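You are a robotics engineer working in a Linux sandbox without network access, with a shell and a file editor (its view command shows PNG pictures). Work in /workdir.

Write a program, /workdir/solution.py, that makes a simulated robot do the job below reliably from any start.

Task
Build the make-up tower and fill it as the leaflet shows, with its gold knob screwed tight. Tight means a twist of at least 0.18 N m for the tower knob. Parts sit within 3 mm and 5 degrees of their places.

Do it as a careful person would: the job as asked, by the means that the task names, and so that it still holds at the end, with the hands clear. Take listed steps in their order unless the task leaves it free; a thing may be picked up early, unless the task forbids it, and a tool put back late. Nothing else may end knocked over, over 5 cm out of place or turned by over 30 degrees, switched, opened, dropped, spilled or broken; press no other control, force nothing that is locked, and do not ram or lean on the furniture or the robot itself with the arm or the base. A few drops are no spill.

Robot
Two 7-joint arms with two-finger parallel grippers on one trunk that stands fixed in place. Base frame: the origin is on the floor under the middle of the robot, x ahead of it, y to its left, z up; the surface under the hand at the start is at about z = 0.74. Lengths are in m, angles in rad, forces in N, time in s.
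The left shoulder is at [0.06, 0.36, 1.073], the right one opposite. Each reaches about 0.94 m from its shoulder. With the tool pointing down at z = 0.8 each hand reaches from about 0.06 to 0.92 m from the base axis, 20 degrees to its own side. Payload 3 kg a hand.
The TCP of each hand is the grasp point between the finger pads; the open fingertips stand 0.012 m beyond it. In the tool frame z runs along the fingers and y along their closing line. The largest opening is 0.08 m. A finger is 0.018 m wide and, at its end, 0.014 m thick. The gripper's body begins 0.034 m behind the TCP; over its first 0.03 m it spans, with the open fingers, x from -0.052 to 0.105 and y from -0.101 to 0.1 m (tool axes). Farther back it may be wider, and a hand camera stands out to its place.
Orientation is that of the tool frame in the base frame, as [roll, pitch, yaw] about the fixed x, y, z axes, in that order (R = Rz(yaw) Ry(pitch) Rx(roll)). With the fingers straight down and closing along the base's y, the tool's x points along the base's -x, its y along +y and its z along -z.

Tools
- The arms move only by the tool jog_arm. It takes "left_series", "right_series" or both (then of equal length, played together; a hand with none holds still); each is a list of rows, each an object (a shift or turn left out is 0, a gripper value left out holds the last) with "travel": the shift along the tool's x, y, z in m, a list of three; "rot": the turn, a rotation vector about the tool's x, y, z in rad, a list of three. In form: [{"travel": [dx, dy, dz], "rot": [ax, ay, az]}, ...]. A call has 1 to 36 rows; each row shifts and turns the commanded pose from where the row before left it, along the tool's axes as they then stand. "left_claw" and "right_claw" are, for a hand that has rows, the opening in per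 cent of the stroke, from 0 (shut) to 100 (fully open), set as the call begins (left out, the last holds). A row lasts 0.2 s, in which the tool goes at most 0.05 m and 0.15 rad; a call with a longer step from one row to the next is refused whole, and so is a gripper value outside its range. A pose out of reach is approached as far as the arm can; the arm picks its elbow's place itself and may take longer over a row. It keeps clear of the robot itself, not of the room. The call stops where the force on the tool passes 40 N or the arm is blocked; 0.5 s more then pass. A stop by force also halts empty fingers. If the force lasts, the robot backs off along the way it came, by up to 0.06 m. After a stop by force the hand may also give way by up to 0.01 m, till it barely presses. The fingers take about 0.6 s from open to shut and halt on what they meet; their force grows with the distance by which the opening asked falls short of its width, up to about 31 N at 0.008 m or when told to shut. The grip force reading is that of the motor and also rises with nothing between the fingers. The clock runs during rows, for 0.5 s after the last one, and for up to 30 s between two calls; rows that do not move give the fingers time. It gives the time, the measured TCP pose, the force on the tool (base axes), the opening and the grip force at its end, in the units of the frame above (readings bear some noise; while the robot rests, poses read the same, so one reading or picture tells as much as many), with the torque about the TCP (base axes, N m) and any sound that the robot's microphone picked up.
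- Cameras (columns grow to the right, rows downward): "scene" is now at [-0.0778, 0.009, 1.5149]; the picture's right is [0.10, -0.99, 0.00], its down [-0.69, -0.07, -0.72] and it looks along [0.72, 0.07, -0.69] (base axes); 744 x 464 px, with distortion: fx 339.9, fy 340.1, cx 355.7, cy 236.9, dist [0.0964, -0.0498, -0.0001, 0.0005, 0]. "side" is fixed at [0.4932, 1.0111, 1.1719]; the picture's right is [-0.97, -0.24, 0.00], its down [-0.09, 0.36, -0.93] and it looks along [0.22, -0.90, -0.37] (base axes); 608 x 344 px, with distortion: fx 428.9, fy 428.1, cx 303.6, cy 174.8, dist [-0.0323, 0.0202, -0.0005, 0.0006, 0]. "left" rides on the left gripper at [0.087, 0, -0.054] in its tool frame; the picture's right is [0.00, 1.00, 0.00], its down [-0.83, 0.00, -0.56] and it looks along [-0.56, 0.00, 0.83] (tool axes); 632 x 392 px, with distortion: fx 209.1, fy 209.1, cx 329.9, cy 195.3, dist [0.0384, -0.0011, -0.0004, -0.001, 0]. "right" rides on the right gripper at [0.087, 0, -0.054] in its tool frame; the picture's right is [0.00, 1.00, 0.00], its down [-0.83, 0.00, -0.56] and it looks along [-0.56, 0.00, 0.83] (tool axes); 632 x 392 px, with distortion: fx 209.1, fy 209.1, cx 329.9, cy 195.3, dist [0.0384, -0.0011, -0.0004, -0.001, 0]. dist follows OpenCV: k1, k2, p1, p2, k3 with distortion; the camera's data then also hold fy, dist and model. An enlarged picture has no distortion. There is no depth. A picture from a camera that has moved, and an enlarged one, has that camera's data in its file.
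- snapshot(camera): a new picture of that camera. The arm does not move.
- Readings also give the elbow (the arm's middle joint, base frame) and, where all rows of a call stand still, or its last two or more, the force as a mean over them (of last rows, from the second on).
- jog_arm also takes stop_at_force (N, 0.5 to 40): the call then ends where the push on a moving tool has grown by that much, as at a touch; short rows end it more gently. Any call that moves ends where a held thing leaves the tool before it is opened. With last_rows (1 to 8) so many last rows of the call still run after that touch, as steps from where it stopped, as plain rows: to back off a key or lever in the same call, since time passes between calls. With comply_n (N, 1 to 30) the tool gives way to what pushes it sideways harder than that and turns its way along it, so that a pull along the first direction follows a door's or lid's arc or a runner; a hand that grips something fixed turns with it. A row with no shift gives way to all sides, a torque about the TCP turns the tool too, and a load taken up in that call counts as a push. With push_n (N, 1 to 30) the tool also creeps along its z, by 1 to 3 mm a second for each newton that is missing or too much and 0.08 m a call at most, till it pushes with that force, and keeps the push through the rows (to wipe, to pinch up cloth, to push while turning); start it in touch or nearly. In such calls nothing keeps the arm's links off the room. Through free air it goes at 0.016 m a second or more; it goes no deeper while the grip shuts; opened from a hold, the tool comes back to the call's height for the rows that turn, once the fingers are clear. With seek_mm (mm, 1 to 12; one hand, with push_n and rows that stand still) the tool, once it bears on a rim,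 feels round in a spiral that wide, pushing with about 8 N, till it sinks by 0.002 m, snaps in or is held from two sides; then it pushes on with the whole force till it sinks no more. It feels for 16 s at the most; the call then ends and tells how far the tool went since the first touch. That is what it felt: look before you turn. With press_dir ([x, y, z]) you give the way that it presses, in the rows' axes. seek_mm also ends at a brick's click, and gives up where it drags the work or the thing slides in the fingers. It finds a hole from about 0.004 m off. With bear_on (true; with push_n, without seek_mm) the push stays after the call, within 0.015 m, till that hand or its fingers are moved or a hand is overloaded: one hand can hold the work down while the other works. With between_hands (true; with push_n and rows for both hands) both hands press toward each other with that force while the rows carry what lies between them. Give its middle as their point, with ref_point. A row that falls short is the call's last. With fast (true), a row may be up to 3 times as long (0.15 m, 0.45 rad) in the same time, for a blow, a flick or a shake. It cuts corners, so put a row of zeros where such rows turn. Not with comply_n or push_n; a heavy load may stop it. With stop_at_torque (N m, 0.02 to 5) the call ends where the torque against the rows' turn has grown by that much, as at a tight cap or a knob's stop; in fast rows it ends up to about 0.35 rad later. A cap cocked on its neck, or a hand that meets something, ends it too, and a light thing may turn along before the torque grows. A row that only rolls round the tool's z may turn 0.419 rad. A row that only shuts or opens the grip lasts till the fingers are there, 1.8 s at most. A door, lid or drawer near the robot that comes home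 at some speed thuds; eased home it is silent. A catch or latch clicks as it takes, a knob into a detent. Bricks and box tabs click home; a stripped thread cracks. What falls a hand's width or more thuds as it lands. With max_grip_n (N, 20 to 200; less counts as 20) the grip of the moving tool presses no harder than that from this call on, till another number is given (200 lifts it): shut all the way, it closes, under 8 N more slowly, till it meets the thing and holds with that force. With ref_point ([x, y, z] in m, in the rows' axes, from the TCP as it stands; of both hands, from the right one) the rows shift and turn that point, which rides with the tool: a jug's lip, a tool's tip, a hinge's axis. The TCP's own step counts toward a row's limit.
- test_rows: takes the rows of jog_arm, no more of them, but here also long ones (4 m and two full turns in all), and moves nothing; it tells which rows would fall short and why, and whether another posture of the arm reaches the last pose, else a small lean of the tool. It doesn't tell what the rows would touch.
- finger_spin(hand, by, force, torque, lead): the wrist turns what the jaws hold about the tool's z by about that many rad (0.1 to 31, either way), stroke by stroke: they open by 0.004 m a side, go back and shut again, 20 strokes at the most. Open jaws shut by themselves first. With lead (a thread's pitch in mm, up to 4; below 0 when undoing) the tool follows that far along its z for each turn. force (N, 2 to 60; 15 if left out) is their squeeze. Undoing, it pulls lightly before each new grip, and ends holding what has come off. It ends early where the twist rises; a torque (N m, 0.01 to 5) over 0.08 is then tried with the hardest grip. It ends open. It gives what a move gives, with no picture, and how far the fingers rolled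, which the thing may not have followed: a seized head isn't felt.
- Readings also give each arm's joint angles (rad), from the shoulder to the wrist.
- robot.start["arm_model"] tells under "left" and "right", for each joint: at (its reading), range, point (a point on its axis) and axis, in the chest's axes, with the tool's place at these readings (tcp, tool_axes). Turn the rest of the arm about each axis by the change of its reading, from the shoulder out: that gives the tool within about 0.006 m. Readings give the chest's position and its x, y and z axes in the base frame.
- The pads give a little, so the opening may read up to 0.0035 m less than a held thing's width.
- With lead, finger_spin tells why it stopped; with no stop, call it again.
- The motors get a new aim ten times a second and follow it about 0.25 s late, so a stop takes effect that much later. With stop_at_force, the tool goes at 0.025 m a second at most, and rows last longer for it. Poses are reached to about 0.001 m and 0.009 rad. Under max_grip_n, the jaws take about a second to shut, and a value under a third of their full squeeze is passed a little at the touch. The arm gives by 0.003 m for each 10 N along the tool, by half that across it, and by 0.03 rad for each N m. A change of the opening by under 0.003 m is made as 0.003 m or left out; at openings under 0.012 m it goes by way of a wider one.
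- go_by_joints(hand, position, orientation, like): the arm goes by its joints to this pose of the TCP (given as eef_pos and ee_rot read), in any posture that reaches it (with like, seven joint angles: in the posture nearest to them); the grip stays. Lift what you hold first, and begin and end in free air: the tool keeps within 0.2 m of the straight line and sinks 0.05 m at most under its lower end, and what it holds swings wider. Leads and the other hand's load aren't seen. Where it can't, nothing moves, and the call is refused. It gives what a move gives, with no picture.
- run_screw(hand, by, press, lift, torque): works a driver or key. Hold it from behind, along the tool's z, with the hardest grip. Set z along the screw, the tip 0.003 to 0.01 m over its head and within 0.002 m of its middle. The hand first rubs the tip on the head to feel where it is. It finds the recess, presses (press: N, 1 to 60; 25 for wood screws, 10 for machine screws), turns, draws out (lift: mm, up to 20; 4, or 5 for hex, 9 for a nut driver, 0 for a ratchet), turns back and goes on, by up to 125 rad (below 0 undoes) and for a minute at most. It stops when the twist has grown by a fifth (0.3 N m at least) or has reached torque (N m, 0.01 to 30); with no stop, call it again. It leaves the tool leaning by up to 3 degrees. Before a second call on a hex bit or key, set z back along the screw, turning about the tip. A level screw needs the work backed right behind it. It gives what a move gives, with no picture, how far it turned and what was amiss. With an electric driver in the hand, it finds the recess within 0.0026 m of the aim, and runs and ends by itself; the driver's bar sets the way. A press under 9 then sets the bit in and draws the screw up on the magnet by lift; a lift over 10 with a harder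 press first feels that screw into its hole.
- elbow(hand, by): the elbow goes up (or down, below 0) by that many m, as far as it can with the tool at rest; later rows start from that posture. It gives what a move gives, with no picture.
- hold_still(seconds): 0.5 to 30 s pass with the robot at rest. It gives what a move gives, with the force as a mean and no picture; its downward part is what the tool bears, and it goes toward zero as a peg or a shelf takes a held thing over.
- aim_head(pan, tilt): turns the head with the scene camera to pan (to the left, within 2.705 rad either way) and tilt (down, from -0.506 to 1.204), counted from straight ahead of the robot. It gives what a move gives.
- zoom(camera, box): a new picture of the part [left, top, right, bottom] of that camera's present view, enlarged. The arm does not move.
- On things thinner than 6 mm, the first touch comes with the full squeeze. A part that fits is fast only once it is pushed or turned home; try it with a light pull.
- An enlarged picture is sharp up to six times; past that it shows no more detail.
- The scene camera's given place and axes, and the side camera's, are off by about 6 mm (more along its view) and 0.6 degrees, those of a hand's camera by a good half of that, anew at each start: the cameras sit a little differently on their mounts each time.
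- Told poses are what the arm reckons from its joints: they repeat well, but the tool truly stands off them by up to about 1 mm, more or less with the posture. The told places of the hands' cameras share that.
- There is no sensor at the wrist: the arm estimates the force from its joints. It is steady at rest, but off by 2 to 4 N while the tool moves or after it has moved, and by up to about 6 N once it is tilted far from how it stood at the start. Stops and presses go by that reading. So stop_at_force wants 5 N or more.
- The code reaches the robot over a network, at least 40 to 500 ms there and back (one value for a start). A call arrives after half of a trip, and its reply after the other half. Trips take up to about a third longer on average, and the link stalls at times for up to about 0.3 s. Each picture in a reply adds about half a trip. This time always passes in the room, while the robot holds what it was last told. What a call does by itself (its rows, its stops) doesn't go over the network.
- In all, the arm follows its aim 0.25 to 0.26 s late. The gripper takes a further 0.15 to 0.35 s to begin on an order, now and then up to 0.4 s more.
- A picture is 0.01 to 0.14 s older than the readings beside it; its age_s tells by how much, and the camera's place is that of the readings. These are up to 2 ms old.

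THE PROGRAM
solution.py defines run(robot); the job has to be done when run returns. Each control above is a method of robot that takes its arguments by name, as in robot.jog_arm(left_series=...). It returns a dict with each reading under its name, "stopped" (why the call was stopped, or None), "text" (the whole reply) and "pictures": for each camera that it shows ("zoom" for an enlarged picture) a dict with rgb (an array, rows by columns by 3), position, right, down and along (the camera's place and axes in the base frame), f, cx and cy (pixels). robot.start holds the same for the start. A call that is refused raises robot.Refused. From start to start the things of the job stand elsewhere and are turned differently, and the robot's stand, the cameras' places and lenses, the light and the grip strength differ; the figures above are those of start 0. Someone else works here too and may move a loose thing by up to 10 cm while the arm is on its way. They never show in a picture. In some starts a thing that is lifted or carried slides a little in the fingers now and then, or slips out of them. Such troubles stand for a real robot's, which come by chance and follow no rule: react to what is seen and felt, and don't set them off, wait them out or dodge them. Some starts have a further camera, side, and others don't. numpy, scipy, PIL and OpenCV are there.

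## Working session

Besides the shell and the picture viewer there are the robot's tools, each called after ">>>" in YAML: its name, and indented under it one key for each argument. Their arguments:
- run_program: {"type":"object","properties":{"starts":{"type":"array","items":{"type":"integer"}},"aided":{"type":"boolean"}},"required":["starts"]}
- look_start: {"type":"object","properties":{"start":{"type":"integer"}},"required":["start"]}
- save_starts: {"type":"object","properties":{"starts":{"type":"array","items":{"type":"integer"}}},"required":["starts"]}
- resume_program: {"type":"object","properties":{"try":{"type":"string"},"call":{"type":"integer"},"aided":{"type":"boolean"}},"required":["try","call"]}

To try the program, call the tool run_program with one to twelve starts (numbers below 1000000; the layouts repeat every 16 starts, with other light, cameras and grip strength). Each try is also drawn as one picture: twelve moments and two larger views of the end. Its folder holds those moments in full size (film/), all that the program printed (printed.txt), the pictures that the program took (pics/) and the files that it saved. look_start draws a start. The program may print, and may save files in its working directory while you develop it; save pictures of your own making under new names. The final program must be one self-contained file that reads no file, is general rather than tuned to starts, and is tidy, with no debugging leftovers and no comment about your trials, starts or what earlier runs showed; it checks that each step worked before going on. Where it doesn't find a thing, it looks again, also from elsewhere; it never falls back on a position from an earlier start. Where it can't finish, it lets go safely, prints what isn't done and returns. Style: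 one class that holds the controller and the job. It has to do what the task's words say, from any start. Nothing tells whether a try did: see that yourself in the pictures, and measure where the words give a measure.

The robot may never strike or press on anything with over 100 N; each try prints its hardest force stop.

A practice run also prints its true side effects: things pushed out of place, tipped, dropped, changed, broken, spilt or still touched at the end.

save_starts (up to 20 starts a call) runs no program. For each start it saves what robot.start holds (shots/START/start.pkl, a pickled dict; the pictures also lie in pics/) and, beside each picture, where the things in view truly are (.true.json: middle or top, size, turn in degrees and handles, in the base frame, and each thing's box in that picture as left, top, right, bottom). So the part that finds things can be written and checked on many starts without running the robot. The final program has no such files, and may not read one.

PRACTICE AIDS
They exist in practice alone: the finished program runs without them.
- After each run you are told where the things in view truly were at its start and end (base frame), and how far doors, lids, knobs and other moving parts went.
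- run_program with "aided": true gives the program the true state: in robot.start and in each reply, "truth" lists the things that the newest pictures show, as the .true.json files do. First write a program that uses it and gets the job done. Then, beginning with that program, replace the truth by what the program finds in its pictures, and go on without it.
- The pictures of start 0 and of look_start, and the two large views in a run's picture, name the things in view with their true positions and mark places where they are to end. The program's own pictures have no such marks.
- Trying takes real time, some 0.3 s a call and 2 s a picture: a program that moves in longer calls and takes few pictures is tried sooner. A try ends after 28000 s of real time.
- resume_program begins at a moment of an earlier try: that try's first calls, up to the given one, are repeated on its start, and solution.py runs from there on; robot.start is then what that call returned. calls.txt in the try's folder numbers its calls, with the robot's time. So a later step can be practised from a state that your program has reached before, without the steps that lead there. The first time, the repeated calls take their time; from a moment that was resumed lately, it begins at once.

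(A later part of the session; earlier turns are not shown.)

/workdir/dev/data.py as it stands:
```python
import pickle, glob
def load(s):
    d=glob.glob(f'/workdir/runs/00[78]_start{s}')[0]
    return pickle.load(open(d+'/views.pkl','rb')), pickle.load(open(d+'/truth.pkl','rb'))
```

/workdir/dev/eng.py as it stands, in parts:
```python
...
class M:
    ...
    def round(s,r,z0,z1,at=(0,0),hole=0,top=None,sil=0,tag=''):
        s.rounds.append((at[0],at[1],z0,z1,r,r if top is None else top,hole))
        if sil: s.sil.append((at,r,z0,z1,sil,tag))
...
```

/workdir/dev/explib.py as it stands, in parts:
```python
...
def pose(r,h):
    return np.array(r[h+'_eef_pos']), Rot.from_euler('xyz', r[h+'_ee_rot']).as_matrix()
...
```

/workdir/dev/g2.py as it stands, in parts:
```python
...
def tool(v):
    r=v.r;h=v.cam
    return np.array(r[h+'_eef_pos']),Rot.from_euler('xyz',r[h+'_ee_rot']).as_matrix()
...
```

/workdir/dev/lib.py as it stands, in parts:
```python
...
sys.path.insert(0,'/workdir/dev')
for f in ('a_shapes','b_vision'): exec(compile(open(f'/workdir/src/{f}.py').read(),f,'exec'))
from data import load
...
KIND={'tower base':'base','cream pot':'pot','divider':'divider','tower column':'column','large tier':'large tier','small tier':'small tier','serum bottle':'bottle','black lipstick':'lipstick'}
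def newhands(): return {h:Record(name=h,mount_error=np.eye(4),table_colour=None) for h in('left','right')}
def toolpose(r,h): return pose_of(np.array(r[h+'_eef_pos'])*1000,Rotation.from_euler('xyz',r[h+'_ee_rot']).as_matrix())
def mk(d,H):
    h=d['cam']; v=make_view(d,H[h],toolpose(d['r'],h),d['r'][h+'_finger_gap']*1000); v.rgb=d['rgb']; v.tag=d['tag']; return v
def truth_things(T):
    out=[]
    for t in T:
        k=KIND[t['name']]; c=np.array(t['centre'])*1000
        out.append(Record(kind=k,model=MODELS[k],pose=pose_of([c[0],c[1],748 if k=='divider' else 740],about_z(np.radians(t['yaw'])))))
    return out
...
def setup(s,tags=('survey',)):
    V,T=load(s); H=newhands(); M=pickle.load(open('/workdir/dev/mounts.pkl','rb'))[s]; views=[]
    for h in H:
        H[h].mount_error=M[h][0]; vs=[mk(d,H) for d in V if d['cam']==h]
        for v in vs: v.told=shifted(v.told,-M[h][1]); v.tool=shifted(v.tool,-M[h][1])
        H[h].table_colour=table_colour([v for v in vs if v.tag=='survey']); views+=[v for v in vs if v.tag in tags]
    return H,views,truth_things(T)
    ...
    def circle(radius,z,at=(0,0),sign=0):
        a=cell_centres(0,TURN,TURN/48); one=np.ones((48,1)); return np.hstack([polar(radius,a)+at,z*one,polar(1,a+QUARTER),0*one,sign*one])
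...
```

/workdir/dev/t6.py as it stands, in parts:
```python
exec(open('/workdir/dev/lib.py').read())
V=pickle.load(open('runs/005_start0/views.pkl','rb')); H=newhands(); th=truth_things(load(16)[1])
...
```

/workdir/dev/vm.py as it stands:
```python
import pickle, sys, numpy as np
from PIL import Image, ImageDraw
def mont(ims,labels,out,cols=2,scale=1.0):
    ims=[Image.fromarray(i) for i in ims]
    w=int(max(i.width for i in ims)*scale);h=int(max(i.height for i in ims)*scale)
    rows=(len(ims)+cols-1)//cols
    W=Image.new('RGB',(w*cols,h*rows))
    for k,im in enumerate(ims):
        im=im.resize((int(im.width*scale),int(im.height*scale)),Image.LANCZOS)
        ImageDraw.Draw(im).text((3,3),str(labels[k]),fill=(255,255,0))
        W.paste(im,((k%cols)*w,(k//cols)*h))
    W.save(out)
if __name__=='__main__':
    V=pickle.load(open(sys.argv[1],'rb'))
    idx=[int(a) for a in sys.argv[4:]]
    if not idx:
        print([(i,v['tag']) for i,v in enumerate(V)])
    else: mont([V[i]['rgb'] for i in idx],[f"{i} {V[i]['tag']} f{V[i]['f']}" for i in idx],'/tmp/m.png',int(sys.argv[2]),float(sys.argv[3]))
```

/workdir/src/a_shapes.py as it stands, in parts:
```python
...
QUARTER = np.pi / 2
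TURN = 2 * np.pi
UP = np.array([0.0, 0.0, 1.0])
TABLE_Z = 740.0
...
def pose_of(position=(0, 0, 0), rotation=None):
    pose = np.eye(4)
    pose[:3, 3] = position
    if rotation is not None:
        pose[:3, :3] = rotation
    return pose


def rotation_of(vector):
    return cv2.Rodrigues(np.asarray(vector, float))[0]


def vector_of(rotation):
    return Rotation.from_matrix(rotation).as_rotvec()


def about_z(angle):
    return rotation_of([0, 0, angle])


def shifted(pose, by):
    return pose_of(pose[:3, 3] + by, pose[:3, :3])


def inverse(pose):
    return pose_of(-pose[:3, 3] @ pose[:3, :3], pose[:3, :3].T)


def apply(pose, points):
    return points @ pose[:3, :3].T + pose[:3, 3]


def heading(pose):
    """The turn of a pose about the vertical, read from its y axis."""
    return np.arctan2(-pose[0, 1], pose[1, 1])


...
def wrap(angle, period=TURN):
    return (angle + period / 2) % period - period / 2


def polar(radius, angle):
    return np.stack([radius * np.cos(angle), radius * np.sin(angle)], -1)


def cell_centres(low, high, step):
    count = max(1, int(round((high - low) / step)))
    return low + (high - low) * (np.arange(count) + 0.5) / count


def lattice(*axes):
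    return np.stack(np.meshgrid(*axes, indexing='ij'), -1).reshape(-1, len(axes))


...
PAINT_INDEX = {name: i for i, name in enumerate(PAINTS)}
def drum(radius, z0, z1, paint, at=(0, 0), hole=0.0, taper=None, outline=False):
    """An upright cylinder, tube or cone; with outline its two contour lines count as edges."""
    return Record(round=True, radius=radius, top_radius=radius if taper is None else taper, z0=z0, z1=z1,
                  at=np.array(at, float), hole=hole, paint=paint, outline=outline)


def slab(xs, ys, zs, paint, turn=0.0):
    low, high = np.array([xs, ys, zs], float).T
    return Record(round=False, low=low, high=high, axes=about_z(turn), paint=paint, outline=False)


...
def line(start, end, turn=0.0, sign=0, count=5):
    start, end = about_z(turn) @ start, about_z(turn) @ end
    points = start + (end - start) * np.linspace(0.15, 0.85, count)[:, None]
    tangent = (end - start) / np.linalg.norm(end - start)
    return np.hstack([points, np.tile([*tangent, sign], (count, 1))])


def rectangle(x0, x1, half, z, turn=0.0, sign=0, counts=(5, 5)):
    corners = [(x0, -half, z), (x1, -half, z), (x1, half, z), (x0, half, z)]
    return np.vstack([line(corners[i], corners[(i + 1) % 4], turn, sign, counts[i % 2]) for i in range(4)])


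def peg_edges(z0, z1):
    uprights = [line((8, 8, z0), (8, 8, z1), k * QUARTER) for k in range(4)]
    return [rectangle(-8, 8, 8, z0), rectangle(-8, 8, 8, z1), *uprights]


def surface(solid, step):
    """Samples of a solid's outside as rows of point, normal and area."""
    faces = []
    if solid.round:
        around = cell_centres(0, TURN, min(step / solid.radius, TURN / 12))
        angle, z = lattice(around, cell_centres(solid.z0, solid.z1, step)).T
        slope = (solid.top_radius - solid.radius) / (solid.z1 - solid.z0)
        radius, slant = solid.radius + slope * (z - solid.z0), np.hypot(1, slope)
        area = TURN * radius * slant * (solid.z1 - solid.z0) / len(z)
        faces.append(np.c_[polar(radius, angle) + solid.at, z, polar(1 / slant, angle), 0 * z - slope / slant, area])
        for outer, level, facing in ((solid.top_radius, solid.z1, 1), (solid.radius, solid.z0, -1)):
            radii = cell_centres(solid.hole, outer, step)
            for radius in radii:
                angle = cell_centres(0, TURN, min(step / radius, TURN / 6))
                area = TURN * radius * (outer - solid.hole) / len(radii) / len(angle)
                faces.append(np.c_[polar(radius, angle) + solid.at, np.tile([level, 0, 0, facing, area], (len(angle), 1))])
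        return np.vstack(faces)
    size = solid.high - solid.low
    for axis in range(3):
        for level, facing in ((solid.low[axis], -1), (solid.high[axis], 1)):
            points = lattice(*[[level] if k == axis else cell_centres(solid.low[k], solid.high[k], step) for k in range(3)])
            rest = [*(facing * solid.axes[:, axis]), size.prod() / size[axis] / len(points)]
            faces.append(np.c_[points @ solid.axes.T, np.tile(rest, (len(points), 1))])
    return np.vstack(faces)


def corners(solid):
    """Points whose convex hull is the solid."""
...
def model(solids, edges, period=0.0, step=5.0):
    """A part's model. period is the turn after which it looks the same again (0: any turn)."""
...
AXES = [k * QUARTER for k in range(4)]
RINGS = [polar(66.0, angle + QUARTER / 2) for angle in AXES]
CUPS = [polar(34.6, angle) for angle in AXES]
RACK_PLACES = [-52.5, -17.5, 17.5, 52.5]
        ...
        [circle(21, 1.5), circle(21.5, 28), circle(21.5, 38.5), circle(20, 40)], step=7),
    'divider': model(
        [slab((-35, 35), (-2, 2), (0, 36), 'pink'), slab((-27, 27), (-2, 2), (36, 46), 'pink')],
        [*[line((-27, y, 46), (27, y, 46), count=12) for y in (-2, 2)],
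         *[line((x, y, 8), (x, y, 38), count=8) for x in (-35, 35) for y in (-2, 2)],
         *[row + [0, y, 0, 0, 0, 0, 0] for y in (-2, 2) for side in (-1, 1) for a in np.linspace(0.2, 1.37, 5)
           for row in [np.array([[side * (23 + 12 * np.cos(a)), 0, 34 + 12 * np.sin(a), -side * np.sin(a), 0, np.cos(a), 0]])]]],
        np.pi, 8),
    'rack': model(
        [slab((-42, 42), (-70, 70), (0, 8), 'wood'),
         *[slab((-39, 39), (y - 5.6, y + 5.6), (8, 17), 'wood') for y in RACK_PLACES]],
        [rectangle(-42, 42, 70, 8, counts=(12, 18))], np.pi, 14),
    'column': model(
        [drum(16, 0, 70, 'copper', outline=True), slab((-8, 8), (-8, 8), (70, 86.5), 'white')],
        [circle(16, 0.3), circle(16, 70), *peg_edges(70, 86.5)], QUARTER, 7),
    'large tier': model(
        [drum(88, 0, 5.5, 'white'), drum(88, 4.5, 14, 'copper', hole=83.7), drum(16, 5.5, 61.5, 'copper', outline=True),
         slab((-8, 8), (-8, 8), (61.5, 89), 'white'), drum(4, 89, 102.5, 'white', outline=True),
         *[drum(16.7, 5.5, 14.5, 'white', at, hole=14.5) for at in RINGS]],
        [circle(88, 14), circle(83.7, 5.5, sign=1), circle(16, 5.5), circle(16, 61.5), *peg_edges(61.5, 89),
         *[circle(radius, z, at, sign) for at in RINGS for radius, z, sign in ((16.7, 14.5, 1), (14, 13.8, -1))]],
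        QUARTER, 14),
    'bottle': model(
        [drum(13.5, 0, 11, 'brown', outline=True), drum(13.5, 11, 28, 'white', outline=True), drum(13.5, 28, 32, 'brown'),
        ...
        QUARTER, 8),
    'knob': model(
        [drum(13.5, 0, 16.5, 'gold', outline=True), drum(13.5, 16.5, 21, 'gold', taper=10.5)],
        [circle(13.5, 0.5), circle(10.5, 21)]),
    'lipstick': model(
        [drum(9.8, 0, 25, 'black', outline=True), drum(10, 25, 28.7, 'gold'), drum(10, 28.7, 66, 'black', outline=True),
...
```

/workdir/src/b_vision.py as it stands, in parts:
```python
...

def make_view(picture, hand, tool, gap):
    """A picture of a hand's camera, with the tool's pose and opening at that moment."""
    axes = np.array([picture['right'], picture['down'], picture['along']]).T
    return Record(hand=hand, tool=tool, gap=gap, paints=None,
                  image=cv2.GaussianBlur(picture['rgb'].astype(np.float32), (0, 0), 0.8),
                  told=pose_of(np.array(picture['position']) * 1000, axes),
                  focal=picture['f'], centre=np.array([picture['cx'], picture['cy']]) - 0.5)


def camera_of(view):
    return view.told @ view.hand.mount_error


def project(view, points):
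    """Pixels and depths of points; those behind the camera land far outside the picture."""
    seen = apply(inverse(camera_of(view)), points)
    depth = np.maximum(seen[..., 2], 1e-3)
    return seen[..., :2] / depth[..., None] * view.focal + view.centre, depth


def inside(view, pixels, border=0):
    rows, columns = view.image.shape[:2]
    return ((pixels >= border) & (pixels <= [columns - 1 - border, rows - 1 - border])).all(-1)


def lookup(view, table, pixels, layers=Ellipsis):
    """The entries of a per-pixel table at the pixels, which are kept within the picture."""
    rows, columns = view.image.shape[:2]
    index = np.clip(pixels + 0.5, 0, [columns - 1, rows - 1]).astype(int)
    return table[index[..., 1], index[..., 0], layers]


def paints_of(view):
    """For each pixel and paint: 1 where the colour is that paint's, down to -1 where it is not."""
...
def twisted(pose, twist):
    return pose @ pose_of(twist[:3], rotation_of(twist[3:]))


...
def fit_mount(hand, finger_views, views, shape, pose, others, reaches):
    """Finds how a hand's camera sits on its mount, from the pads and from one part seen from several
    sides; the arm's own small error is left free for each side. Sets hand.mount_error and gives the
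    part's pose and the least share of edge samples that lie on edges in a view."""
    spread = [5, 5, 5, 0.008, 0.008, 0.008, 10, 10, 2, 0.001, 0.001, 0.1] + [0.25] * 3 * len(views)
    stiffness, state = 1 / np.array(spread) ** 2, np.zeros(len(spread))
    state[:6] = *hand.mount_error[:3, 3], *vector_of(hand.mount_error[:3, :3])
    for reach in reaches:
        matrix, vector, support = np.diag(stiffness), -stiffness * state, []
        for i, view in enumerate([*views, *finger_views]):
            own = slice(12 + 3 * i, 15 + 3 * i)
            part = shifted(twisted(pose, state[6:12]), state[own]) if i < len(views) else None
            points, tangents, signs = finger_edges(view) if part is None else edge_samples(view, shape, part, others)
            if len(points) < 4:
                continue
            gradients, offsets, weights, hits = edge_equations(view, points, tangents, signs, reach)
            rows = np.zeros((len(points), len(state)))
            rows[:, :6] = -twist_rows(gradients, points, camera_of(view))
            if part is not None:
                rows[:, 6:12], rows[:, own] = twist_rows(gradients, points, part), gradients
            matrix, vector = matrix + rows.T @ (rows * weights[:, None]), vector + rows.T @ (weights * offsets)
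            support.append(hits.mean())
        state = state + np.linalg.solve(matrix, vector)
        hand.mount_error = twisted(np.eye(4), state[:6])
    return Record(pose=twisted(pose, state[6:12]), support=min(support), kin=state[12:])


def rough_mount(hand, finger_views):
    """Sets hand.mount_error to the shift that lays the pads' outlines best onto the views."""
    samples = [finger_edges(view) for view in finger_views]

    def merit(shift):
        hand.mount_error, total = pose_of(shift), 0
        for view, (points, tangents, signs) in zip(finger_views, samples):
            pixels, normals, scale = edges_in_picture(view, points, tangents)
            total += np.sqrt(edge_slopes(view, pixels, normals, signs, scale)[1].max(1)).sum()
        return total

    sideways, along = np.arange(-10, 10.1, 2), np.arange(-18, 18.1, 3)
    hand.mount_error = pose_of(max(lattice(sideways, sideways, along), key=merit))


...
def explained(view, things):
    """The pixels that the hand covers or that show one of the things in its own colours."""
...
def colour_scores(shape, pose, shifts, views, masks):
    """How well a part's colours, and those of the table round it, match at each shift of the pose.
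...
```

```bash
cd /workdir; python3 - <<'E'
s=open('src/a_shapes.py').read()
a=s.index("    'divider': model("); b=s.index("    'column': model(")
s=s[:a]+'''    'divider': model(
        [slab((-35, 35), (-1.95, 1.95), (0, 35), 'pink'), slab((-27, 27), (-1.95, 1.95), (35, 45.4), 'pink')],
        [rows for y in (-1.95, 1.95) for rows in (
            line((-30, y, 45.4), (30, y, 45.4), count=12), line((-40, y, 0), (40, y, 0), count=12),
            line((-35, y, -4), (-35, y, 39), count=9), line((35, y, -4), (35, y, 39), count=9),
            rounded_corner(-1, y), rounded_corner(1, y))],
        np.pi, 8),
    'rack': model(
        [slab((-45, 45), (-70, 70), (0, 8), 'wood'),
         *[slab((-39.5, 39.5), (y - 5.8, y + 5.8), (8, 17.5), 'wood') for y in RACK_PLACES]],
        [rectangle(-44.7, 44.7, 69.7, 7.5, counts=(12, 18))], np.pi, 14),
'''+s[b:]
s=s.replace('''def surface(''','''def rounded_corner(side, y):
    a = np.linspace(0.2, 1.37, 5)
    return np.c_[side * (23.2 + 11.8 * np.cos(a)), 0 * a + y, 33.6 + 11.8 * np.sin(a),
                 -side * np.sin(a), 0 * a, np.cos(a), 0 * a]


def surface(''')
s=s.replace('''    uprights = [line((8, 8, z0), (8, 8, z1), k * QUARTER) for k in range(4)]
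    return [rectangle(-8, 8, 8, z0), rectangle(-8, 8, 8, z1), *uprights]''','''    uprights = [line((7.75, 7.75, z0), (7.75, 7.75, z1), k * QUARTER) for k in range(4)]
    return [rectangle(-8, 8, 8, z0), rectangle(-8, 8, 8, z1), *uprights]''')
a=s.index("    'large tier': model("); b=s.index("    'bottle': model(")
s=s[:a]+'''    'large tier': model(
        [drum(87.9, 0, 6, 'white'), drum(87.7, 5, 15.3, 'copper', hole=83.4), drum(16, 6, 62, 'copper', outline=True),
         slab((-7.9, 7.9), (-7.9, 7.9), (62, 89.5), 'white'), drum(4, 89.5, 102.5, 'white', outline=True),
         *[drum(16.7, 6, 15.2, 'white', at, hole=14.7) for at in RINGS]],
        [circle(87.7, 15.3), circle(83.4, 6, sign=1), circle(87.9, 0.2), circle(16, 6), circle(16, 62), *peg_edges(62, 89.5),
         *[circle(radius, z, at, sign) for at in RINGS for radius, z, sign in ((16.7, 15.2, 1), (14, 14.2, -1))]],
        QUARTER, 14),
'''+s[b:]
s=s.replace("slab((-8, 8), (-8, 8), (70, 86.5), 'white')","slab((-7.9, 7.9), (-7.9, 7.9), (70, 86.5), 'white')")
a=s.index("    'knob': model("); b=s.index("    'lipstick': model(")
s=s[:a]+'''    'knob': model(
        [drum(15, 0, 17, 'gold', outline=True), drum(15, 17, 21.5, 'gold', taper=11.2)],
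        [circle(15, 0.3), circle(11.2, 21.5)]),
'''+s[b:]
open('src/a_shapes.py','w').write(s)

s=open('src/b_vision.py').read()
a=s.index('def make_view'); b=s.index('def project')
s=s[:a]+'''def make_view(picture, hand):
    """A picture of a hand's camera, with the tool's pose and opening at that moment."""
    return Record(hand=hand, tool=hand.tool, gap=hand.gap, paints=None,
                  image=cv2.GaussianBlur(picture['rgb'].astype(np.float32), (0, 0), 0.8),
                  focal=picture['f'], centre=np.array([picture['cx'], picture['cy']]) - 0.5)


def camera_of(view):
    return view.tool @ view.hand.mount


'''+s[b:]
s=s.replace("""    state[:6] = *hand.mount_error[:3, 3], *vector_of(hand.mount_error[:3, :3])
""","""    error = inverse(hand.told_mount) @ hand.mount
    state[:6] = *error[:3, 3], *vector_of(error[:3, :3])
""").replace("hand.mount_error = twisted(np.eye(4), state[:6])","hand.mount = twisted(hand.told_mount, state[:6])")
s=s.replace("hand.mount_error, total = pose_of(shift), 0","hand.mount, total = hand.told_mount @ pose_of(shift), 0")
s=s.replace("hand.mount_error = pose_of(max(","hand.mount = hand.told_mount @ pose_of(max(").replace("Sets hand.mount_error to the shift that lays","Shifts hand.mount so that it lays").replace("hand.mount_error","hand.mount")
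s=s.replace(", kin=state[12:])",")")
s+='''

def colour_score(shape, pose, views, masks):
    return colour_scores(shape, pose, np.zeros((1, 3)), views, masks)[0]


# ------------------------------------------------------------------ the table as a map

MAP_AREA = ((450, 1150), (-800, 850))
MAP_STEP = 5.0
MAP_SHAPE = tuple(int((high - low) / MAP_STEP) for low, high in MAP_AREA)
MAP_CELLS = lattice(*[cell_centres(low, high, MAP_STEP) for low, high in MAP_AREA], [TABLE_Z])


def strange_cells(view, things):
    """For each cell of the map: whether the view shows bare table there, and whether it shows
    something that is none of the things."""
    pixels = project(view, MAP_CELLS)[0]
    telling = inside(view, pixels, 2) & ~lookup(view, explained(view, things), pixels)
    bare = lookup(view, paints_of(view), pixels, PAINT_INDEX['table']) > -0.5
    return (telling & bare).reshape(MAP_SHAPE), (telling & ~bare).reshape(MAP_SHAPE)


def opened(cells, size):
    return cv2.morphologyEx(cells.astype(np.uint8), cv2.MORPH_OPEN, np.ones((size, size), np.uint8)).astype(bool)


def map_table(views, things):
    """Gives the cells that are table, and those of them on which something foreign stands."""
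    bare, strange = np.any([strange_cells(view, things) for view in views], axis=0)
    _, labels, stats, _ = cv2.connectedComponentsWithStats(opened(bare, 3).astype(np.uint8))
    largest = labels == 1 + stats[1:, cv2.CC_STAT_AREA].argmax()
    top = np.zeros(MAP_SHAPE, np.uint8)
    cv2.fillConvexPoly(top, cv2.convexHull(cv2.findNonZero(largest.astype(np.uint8))), 1)
    return top.astype(bool), opened(top.astype(bool) & strange & ~bare, 4)
'''
open('src/b_vision.py','w').write(s)
E
cat > src/c_room.py <<'E'


# ------------------------------------------------------------------ room for the hands

FINGERS_DOWN = np.diag([-1.0, 1.0, -1.0])
FOREIGN_HEIGHT = 300.0


def tool_axes(yaw, tilt=0.0):
    """Fingers down and closing along the level direction yaw + 90 degrees, then tilted about that."""
    return about_z(yaw) @ rotation_of([0, -tilt, 0]) @ FINGERS_DOWN


def wrist_of(hand, tool):
    """The wrist's middle, and the direction from there out to the tool's axis."""
    on_axis = tool[:3, 3] - 207 * tool[:3, 2]
    outward = on_axis - hand.shoulder
    outward = outward - (outward @ tool[:3, 2]) * tool[:3, 2]
    outward /= np.linalg.norm(outward)
    return on_axis - 88 * outward, outward


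def spare_reach(hand, tool):
    return 717 - np.linalg.norm(wrist_of(hand, tool)[0] - hand.shoulder)


def wrist_roll(hand, tool):
    """The last joint's angle from the middle of its range, anticlockwise as seen from above."""
    outward = wrist_of(hand, tool)[1] @ tool[:3, :3]
    return wrap(np.arctan2(-outward[1], -outward[0]) + hand.side * QUARTER / 2)


def wound_heading(hand, tool):
    """The tool's heading, counted on so that the wrist's stop never lies between two such headings."""
    x, y, _ = tool[:3, 3] - hand.shoulder
    near = np.arctan2(y, x) + wrist_roll(hand, tool) - hand.side * QUARTER / 2
    return near + wrap(heading(tool) - near)


def between(hand, start, goal, shares):
    """Poses on the straight way from one tool pose to another."""
    first, last = wound_heading(hand, start), wound_heading(hand, goal)
    upright = about_z(-first) @ start[:3, :3]
    tipping = vector_of(upright.T @ about_z(-last) @ goal[:3, :3])
    return [pose_of(start[:3, 3] + share * (goal[:3, 3] - start[:3, 3]),
                    about_z(first + share * (last - first)) @ upright @ rotation_of(share * tipping)) for share in shares]


def box_points(xs, ys, zs, step):
    axes = [np.linspace(low, high, 1 + int(np.ceil(abs(high - low) / step))) for low, high in (xs, ys, zs)]
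    points = lattice(*axes)
    return points[((points == points.min(0)) | (points == points.max(0))).any(1)]


def hand_points(gap, step=5.0):
    """Points on the outside of a hand with its camera, in the tool frame."""
    fingers = [box_points((-width, width), (side * gap / 2, side * (gap / 2 + depth)), zs, step)
               for side in (-1, 1) for width, depth, zs in ((9, 14, (-8, 12)), (10.5, 21, (-20, -8)), (10.5, 27, (-34, -20)))]
    body = [box_points(*box, 2 * step) for box in (
        ((-22, 22), (-102, 102), (-48, -34)), ((-30, 30), (-106, 106), (-100, -48)), ((-53, -22), (-45, 45), (-70, -44)),
        ((45, 70), (-30, 30), (-70, -43)), ((70, 106), (-30, 30), (-90, -49)))]
    flange = box_points((-45, 45), (-45, 45), (-190, -110), 5 * step)
    return np.vstack([*fingers, *body, flange])


def arm_points(hand, tool, points):
    """A hand's points in the base frame, with the underside of its wrist."""
    wrist = wrist_of(hand, tool)[0]
    return np.vstack([apply(tool, points), wrist + lattice((-50, 0, 50), (-50, 0, 50), [-65])])


def uprights(things):
    """The things as upright walls: rows of the two ends on the table, the half thickness and the top."""
    rows = []
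    for thing in things:
        for solid in thing.model.solids:
            top = apply(thing.pose, corners(solid))[:, 2].max()
            if solid.round:
                ends = apply(thing.pose, np.array([[*solid.at, solid.z0], [*solid.at, solid.z1]]))
                rows.append([*ends[0, :2], *ends[1, :2], solid.radius, top])
            else:
                middle = apply(thing.pose, solid.axes @ (solid.low + solid.high) / 2)[:2]
                halves = (thing.pose[:3, :3] @ solid.axes * (solid.high - solid.low) / 2).T[:, :2]
                longest, *rest = sorted(halves, key=np.linalg.norm, reverse=True)
                rows.append([*(middle - longest), *(middle + longest), np.linalg.norm(rest), top])
    return np.array(rows).reshape(-1, 6)


def foreign_uprights(cells):
    """The outline of whatever else stands on the table, as tall posts."""
    outlines = cv2.findContours(cells.astype(np.uint8), cv2.RETR_EXTERNAL, cv2.CHAIN_APPROX_NONE)[0]
    spots = [MAP_CELLS.reshape(*MAP_SHAPE, 3)[row, column, :2] for outline in outlines for column, row in outline[::3, 0]]
    return np.array([[*spot, *spot, 10, TABLE_Z + FOREIGN_HEIGHT] for spot in spots]).reshape(-1, 6)


def sideways_gaps(points, walls):
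    """The level distance from each point to each wall."""
    span = walls[:, 2:4] - walls[:, :2]
    x, y = points[:, :1] - walls[:, 0], points[:, 1:2] - walls[:, 1]
    along = np.clip((x * span[:, 0] + y * span[:, 1]) / ((span ** 2).sum(1) + 1e-9), 0, 1)
    return np.hypot(x - along * span[:, 0], y - along * span[:, 1]) - walls[:, 4]


def walls_near(points, walls, margin):
    middle = (points.min(0) + points.max(0))[None] / 2
    return walls[sideways_gaps(middle, walls)[0] < np.linalg.norm((points - middle)[:, :2], axis=1).max() + margin]


def clearance(points, walls, most=15.0):
    """How far the points are from the walls, here and all the way straight up."""
    walls = walls_near(points, walls[walls[:, 5] > points[:, 2].min() - most], most)
    if not len(walls):
        return most
    points = points[points[:, 2] < walls[:, 5].max() + most]
    beside, above = sideways_gaps(points, walls), points[:, 2:] - walls[:, 5]
    return np.where((beside > 0) & (above > 0), np.hypot(beside, above), np.maximum(beside, above)).min(initial=most)


def lift_needed(points, walls, floor, margin=14.0):
    """How far the points must rise to pass over the walls and to stay above the floor."""
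    walls = walls_near(points, walls, margin)
    rise = (walls[:, 5] + margin - points[:, 2:])[sideways_gaps(points, walls) < margin]
    return rise.max(initial=floor - points[:, 2].min())


def arch_over(heights):
    """The lowest curve without dips that passes over evenly spaced heights."""
    arch = np.array(heights, float)
    for first in range(len(arch)):
        for last in range(first + 2, len(arch)):
            arch[first:last + 1] = np.maximum(arch[first:last + 1], np.linspace(heights[first], heights[last], last - first + 1))
    return arch


# ------------------------------------------------------------------ the leaflet

def step_of(kind, parent, places, depth):
    """Parts of this kind go to the places on the parent; depth is how far they slide home."""
    return Record(kind=kind, parent=parent, places=places, depth=depth)


STEPS = [
    step_of('pot', 'base', [pose_of((*at, 12)) for at in RINGS], 7),
    step_of('divider', 'base', [pose_of((*polar(65.9, turn), 12), about_z(turn)) for turn in AXES], 10),
    step_of('column', 'base', [pose_of((0, 0, 12))], 22),
    step_of('large tier', 'column', [pose_of((0, 0, 70))], 18),
    step_of('bottle', 'large tier', [pose_of((*at, 6)) for at in RINGS], 10),
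    step_of('small tier', 'large tier', [pose_of((0, 0, 62))], 30),
    step_of('knob', 'large tier', [pose_of((0, 0, 103))], 0),
    step_of('lipstick', 'small tier', [pose_of((*at, 5)) for at in CUPS], 11),
]
COUNTS = {'base': 1, 'large tier': 1, 'small tier': 1, 'rack': 1, 'divider': 4, 'column': 1, 'pot': 4,
          'lipstick': 4, 'bottle': 4, 'knob': 1}

# Where a part is gripped: how high the fingertips stand on it, its width there and from how many sides.
HOLDS = {'base': (21.8, 16, 4), 'pot': (20, 43, 24), 'divider': (24, 4, 2), 'column': (49, 32, 24),
         'large tier': (65, 16, 4), 'bottle': (38.5, 16, 24), 'small tier': (16.3, 30, 24), 'knob': (3, 30, 24),
         'lipstick': (47.5, 20, 24)}
TILTS = [0, 0.2, -0.2, 0.4, -0.4, 0.6, -0.6, 0.8, -0.8, 1.0, -1.0]


def opening_for(kind):
    return max(HOLDS[kind][1] + 9, 16)


def grips_of(kind, tilt):
    """The tool poses, in the part's frame, in which the fingers can take it with this tilt."""
    tips, _, sides = HOLDS[kind]
    height = tips + 12 * np.cos(tilt) + 9 * abs(np.sin(tilt))
    return [pose_of(UP * height, tool_axes(TURN * i / sides, tilt)) for i in range(sides)]


def turns_of(shape):
    """The turns about its own axis after which a part fits its place again."""
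    return [pose_of(rotation=about_z(turn)) for turn in np.arange(0, TURN - 0.01, shape.period or TURN / 24)]
E
python3 - <<'E'
s=open('/workdir/dev/lib.py').read()
s=s.replace("('a_shapes','b_vision')","('a_shapes','b_vision','c_room')")
s=s.replace("def newhands(): return {h:Record(name=h,mount_error=np.eye(4),table_colour=None) for h in('left','right')}","""MOUNT=pose_of((86.4,0,-52.6),np.array([[0,1,0],[-0.8268,0,-0.5625],[-0.5625,0,0.8268]]).T)
def newhands(): return {h:Record(name=h,side=sd,shoulder=np.array([60,360*sd,1073.]),mount=MOUNT,told_mount=MOUNT,table_colour=None) for h,sd in(('left',1),('right',-1))}""")
s=s.replace("h=d['cam']; v=make_view(d,H[h],toolpose(d['r'],h),d['r'][h+'_finger_gap']*1000);","h=d['cam']; H[h].tool=toolpose(d['r'],h); H[h].gap=d['r'][h+'_finger_gap']*1000; v=make_view(d,H[h]);")
s=s.replace("H[h].mount_error=M[h][0]","H[h].mount=M[h][0]").replace("v.told=shifted(v.told,-M[h][1]); ","")
open('/workdir/dev/lib.py','w').write(s)
E
cat > dev/t1.py <<'E'
exec(open('/workdir/dev/lib.py').read())
out={}
for s in range(16,32):
    V,T=load(s); H=newhands(); th=truth_things(T); out[s]={}
    for h in H:
        F=[mk(d,H) for d in V if d['tag']=='fing' and d['cam']==h]; B=[mk(d,H) for d in V if d['tag']=='base' and d['cam']==h]
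        B.append([mk(d,H) for d in V if d['tag']=='survey' and d['cam']==h][1])
        rough_mount(H[h],F); fit_mount(H[h],F,[],th[0].model,th[0].pose,[],(2,1,0.5))
        r=fit_mount(H[h],F,B,th[0].model,th[0].pose,th[1:],(10,6,3,2,1.2,0.7,0.5,0.5)); print(round(r.support,2),end=' ')
        out[s][h]=(H[h].mount,(r.pose-th[0].pose)[:3,3])
pickle.dump(out,open('/workdir/dev/mounts.pkl','wb'))
E
python3 dev/t1.py
```

```text
0.86 0.75 0.84 0.88 0.88 0.84 0.77 0.82 0.86 0.82 0.86 0.87 0.88 0.78 0.88 0.75 0.79 0.82 0.83 0.8 0.77 0.82 0.84 0.81 0.85 0.84 0.81 0.75 0.83 0.24 0.85 0.7 
```

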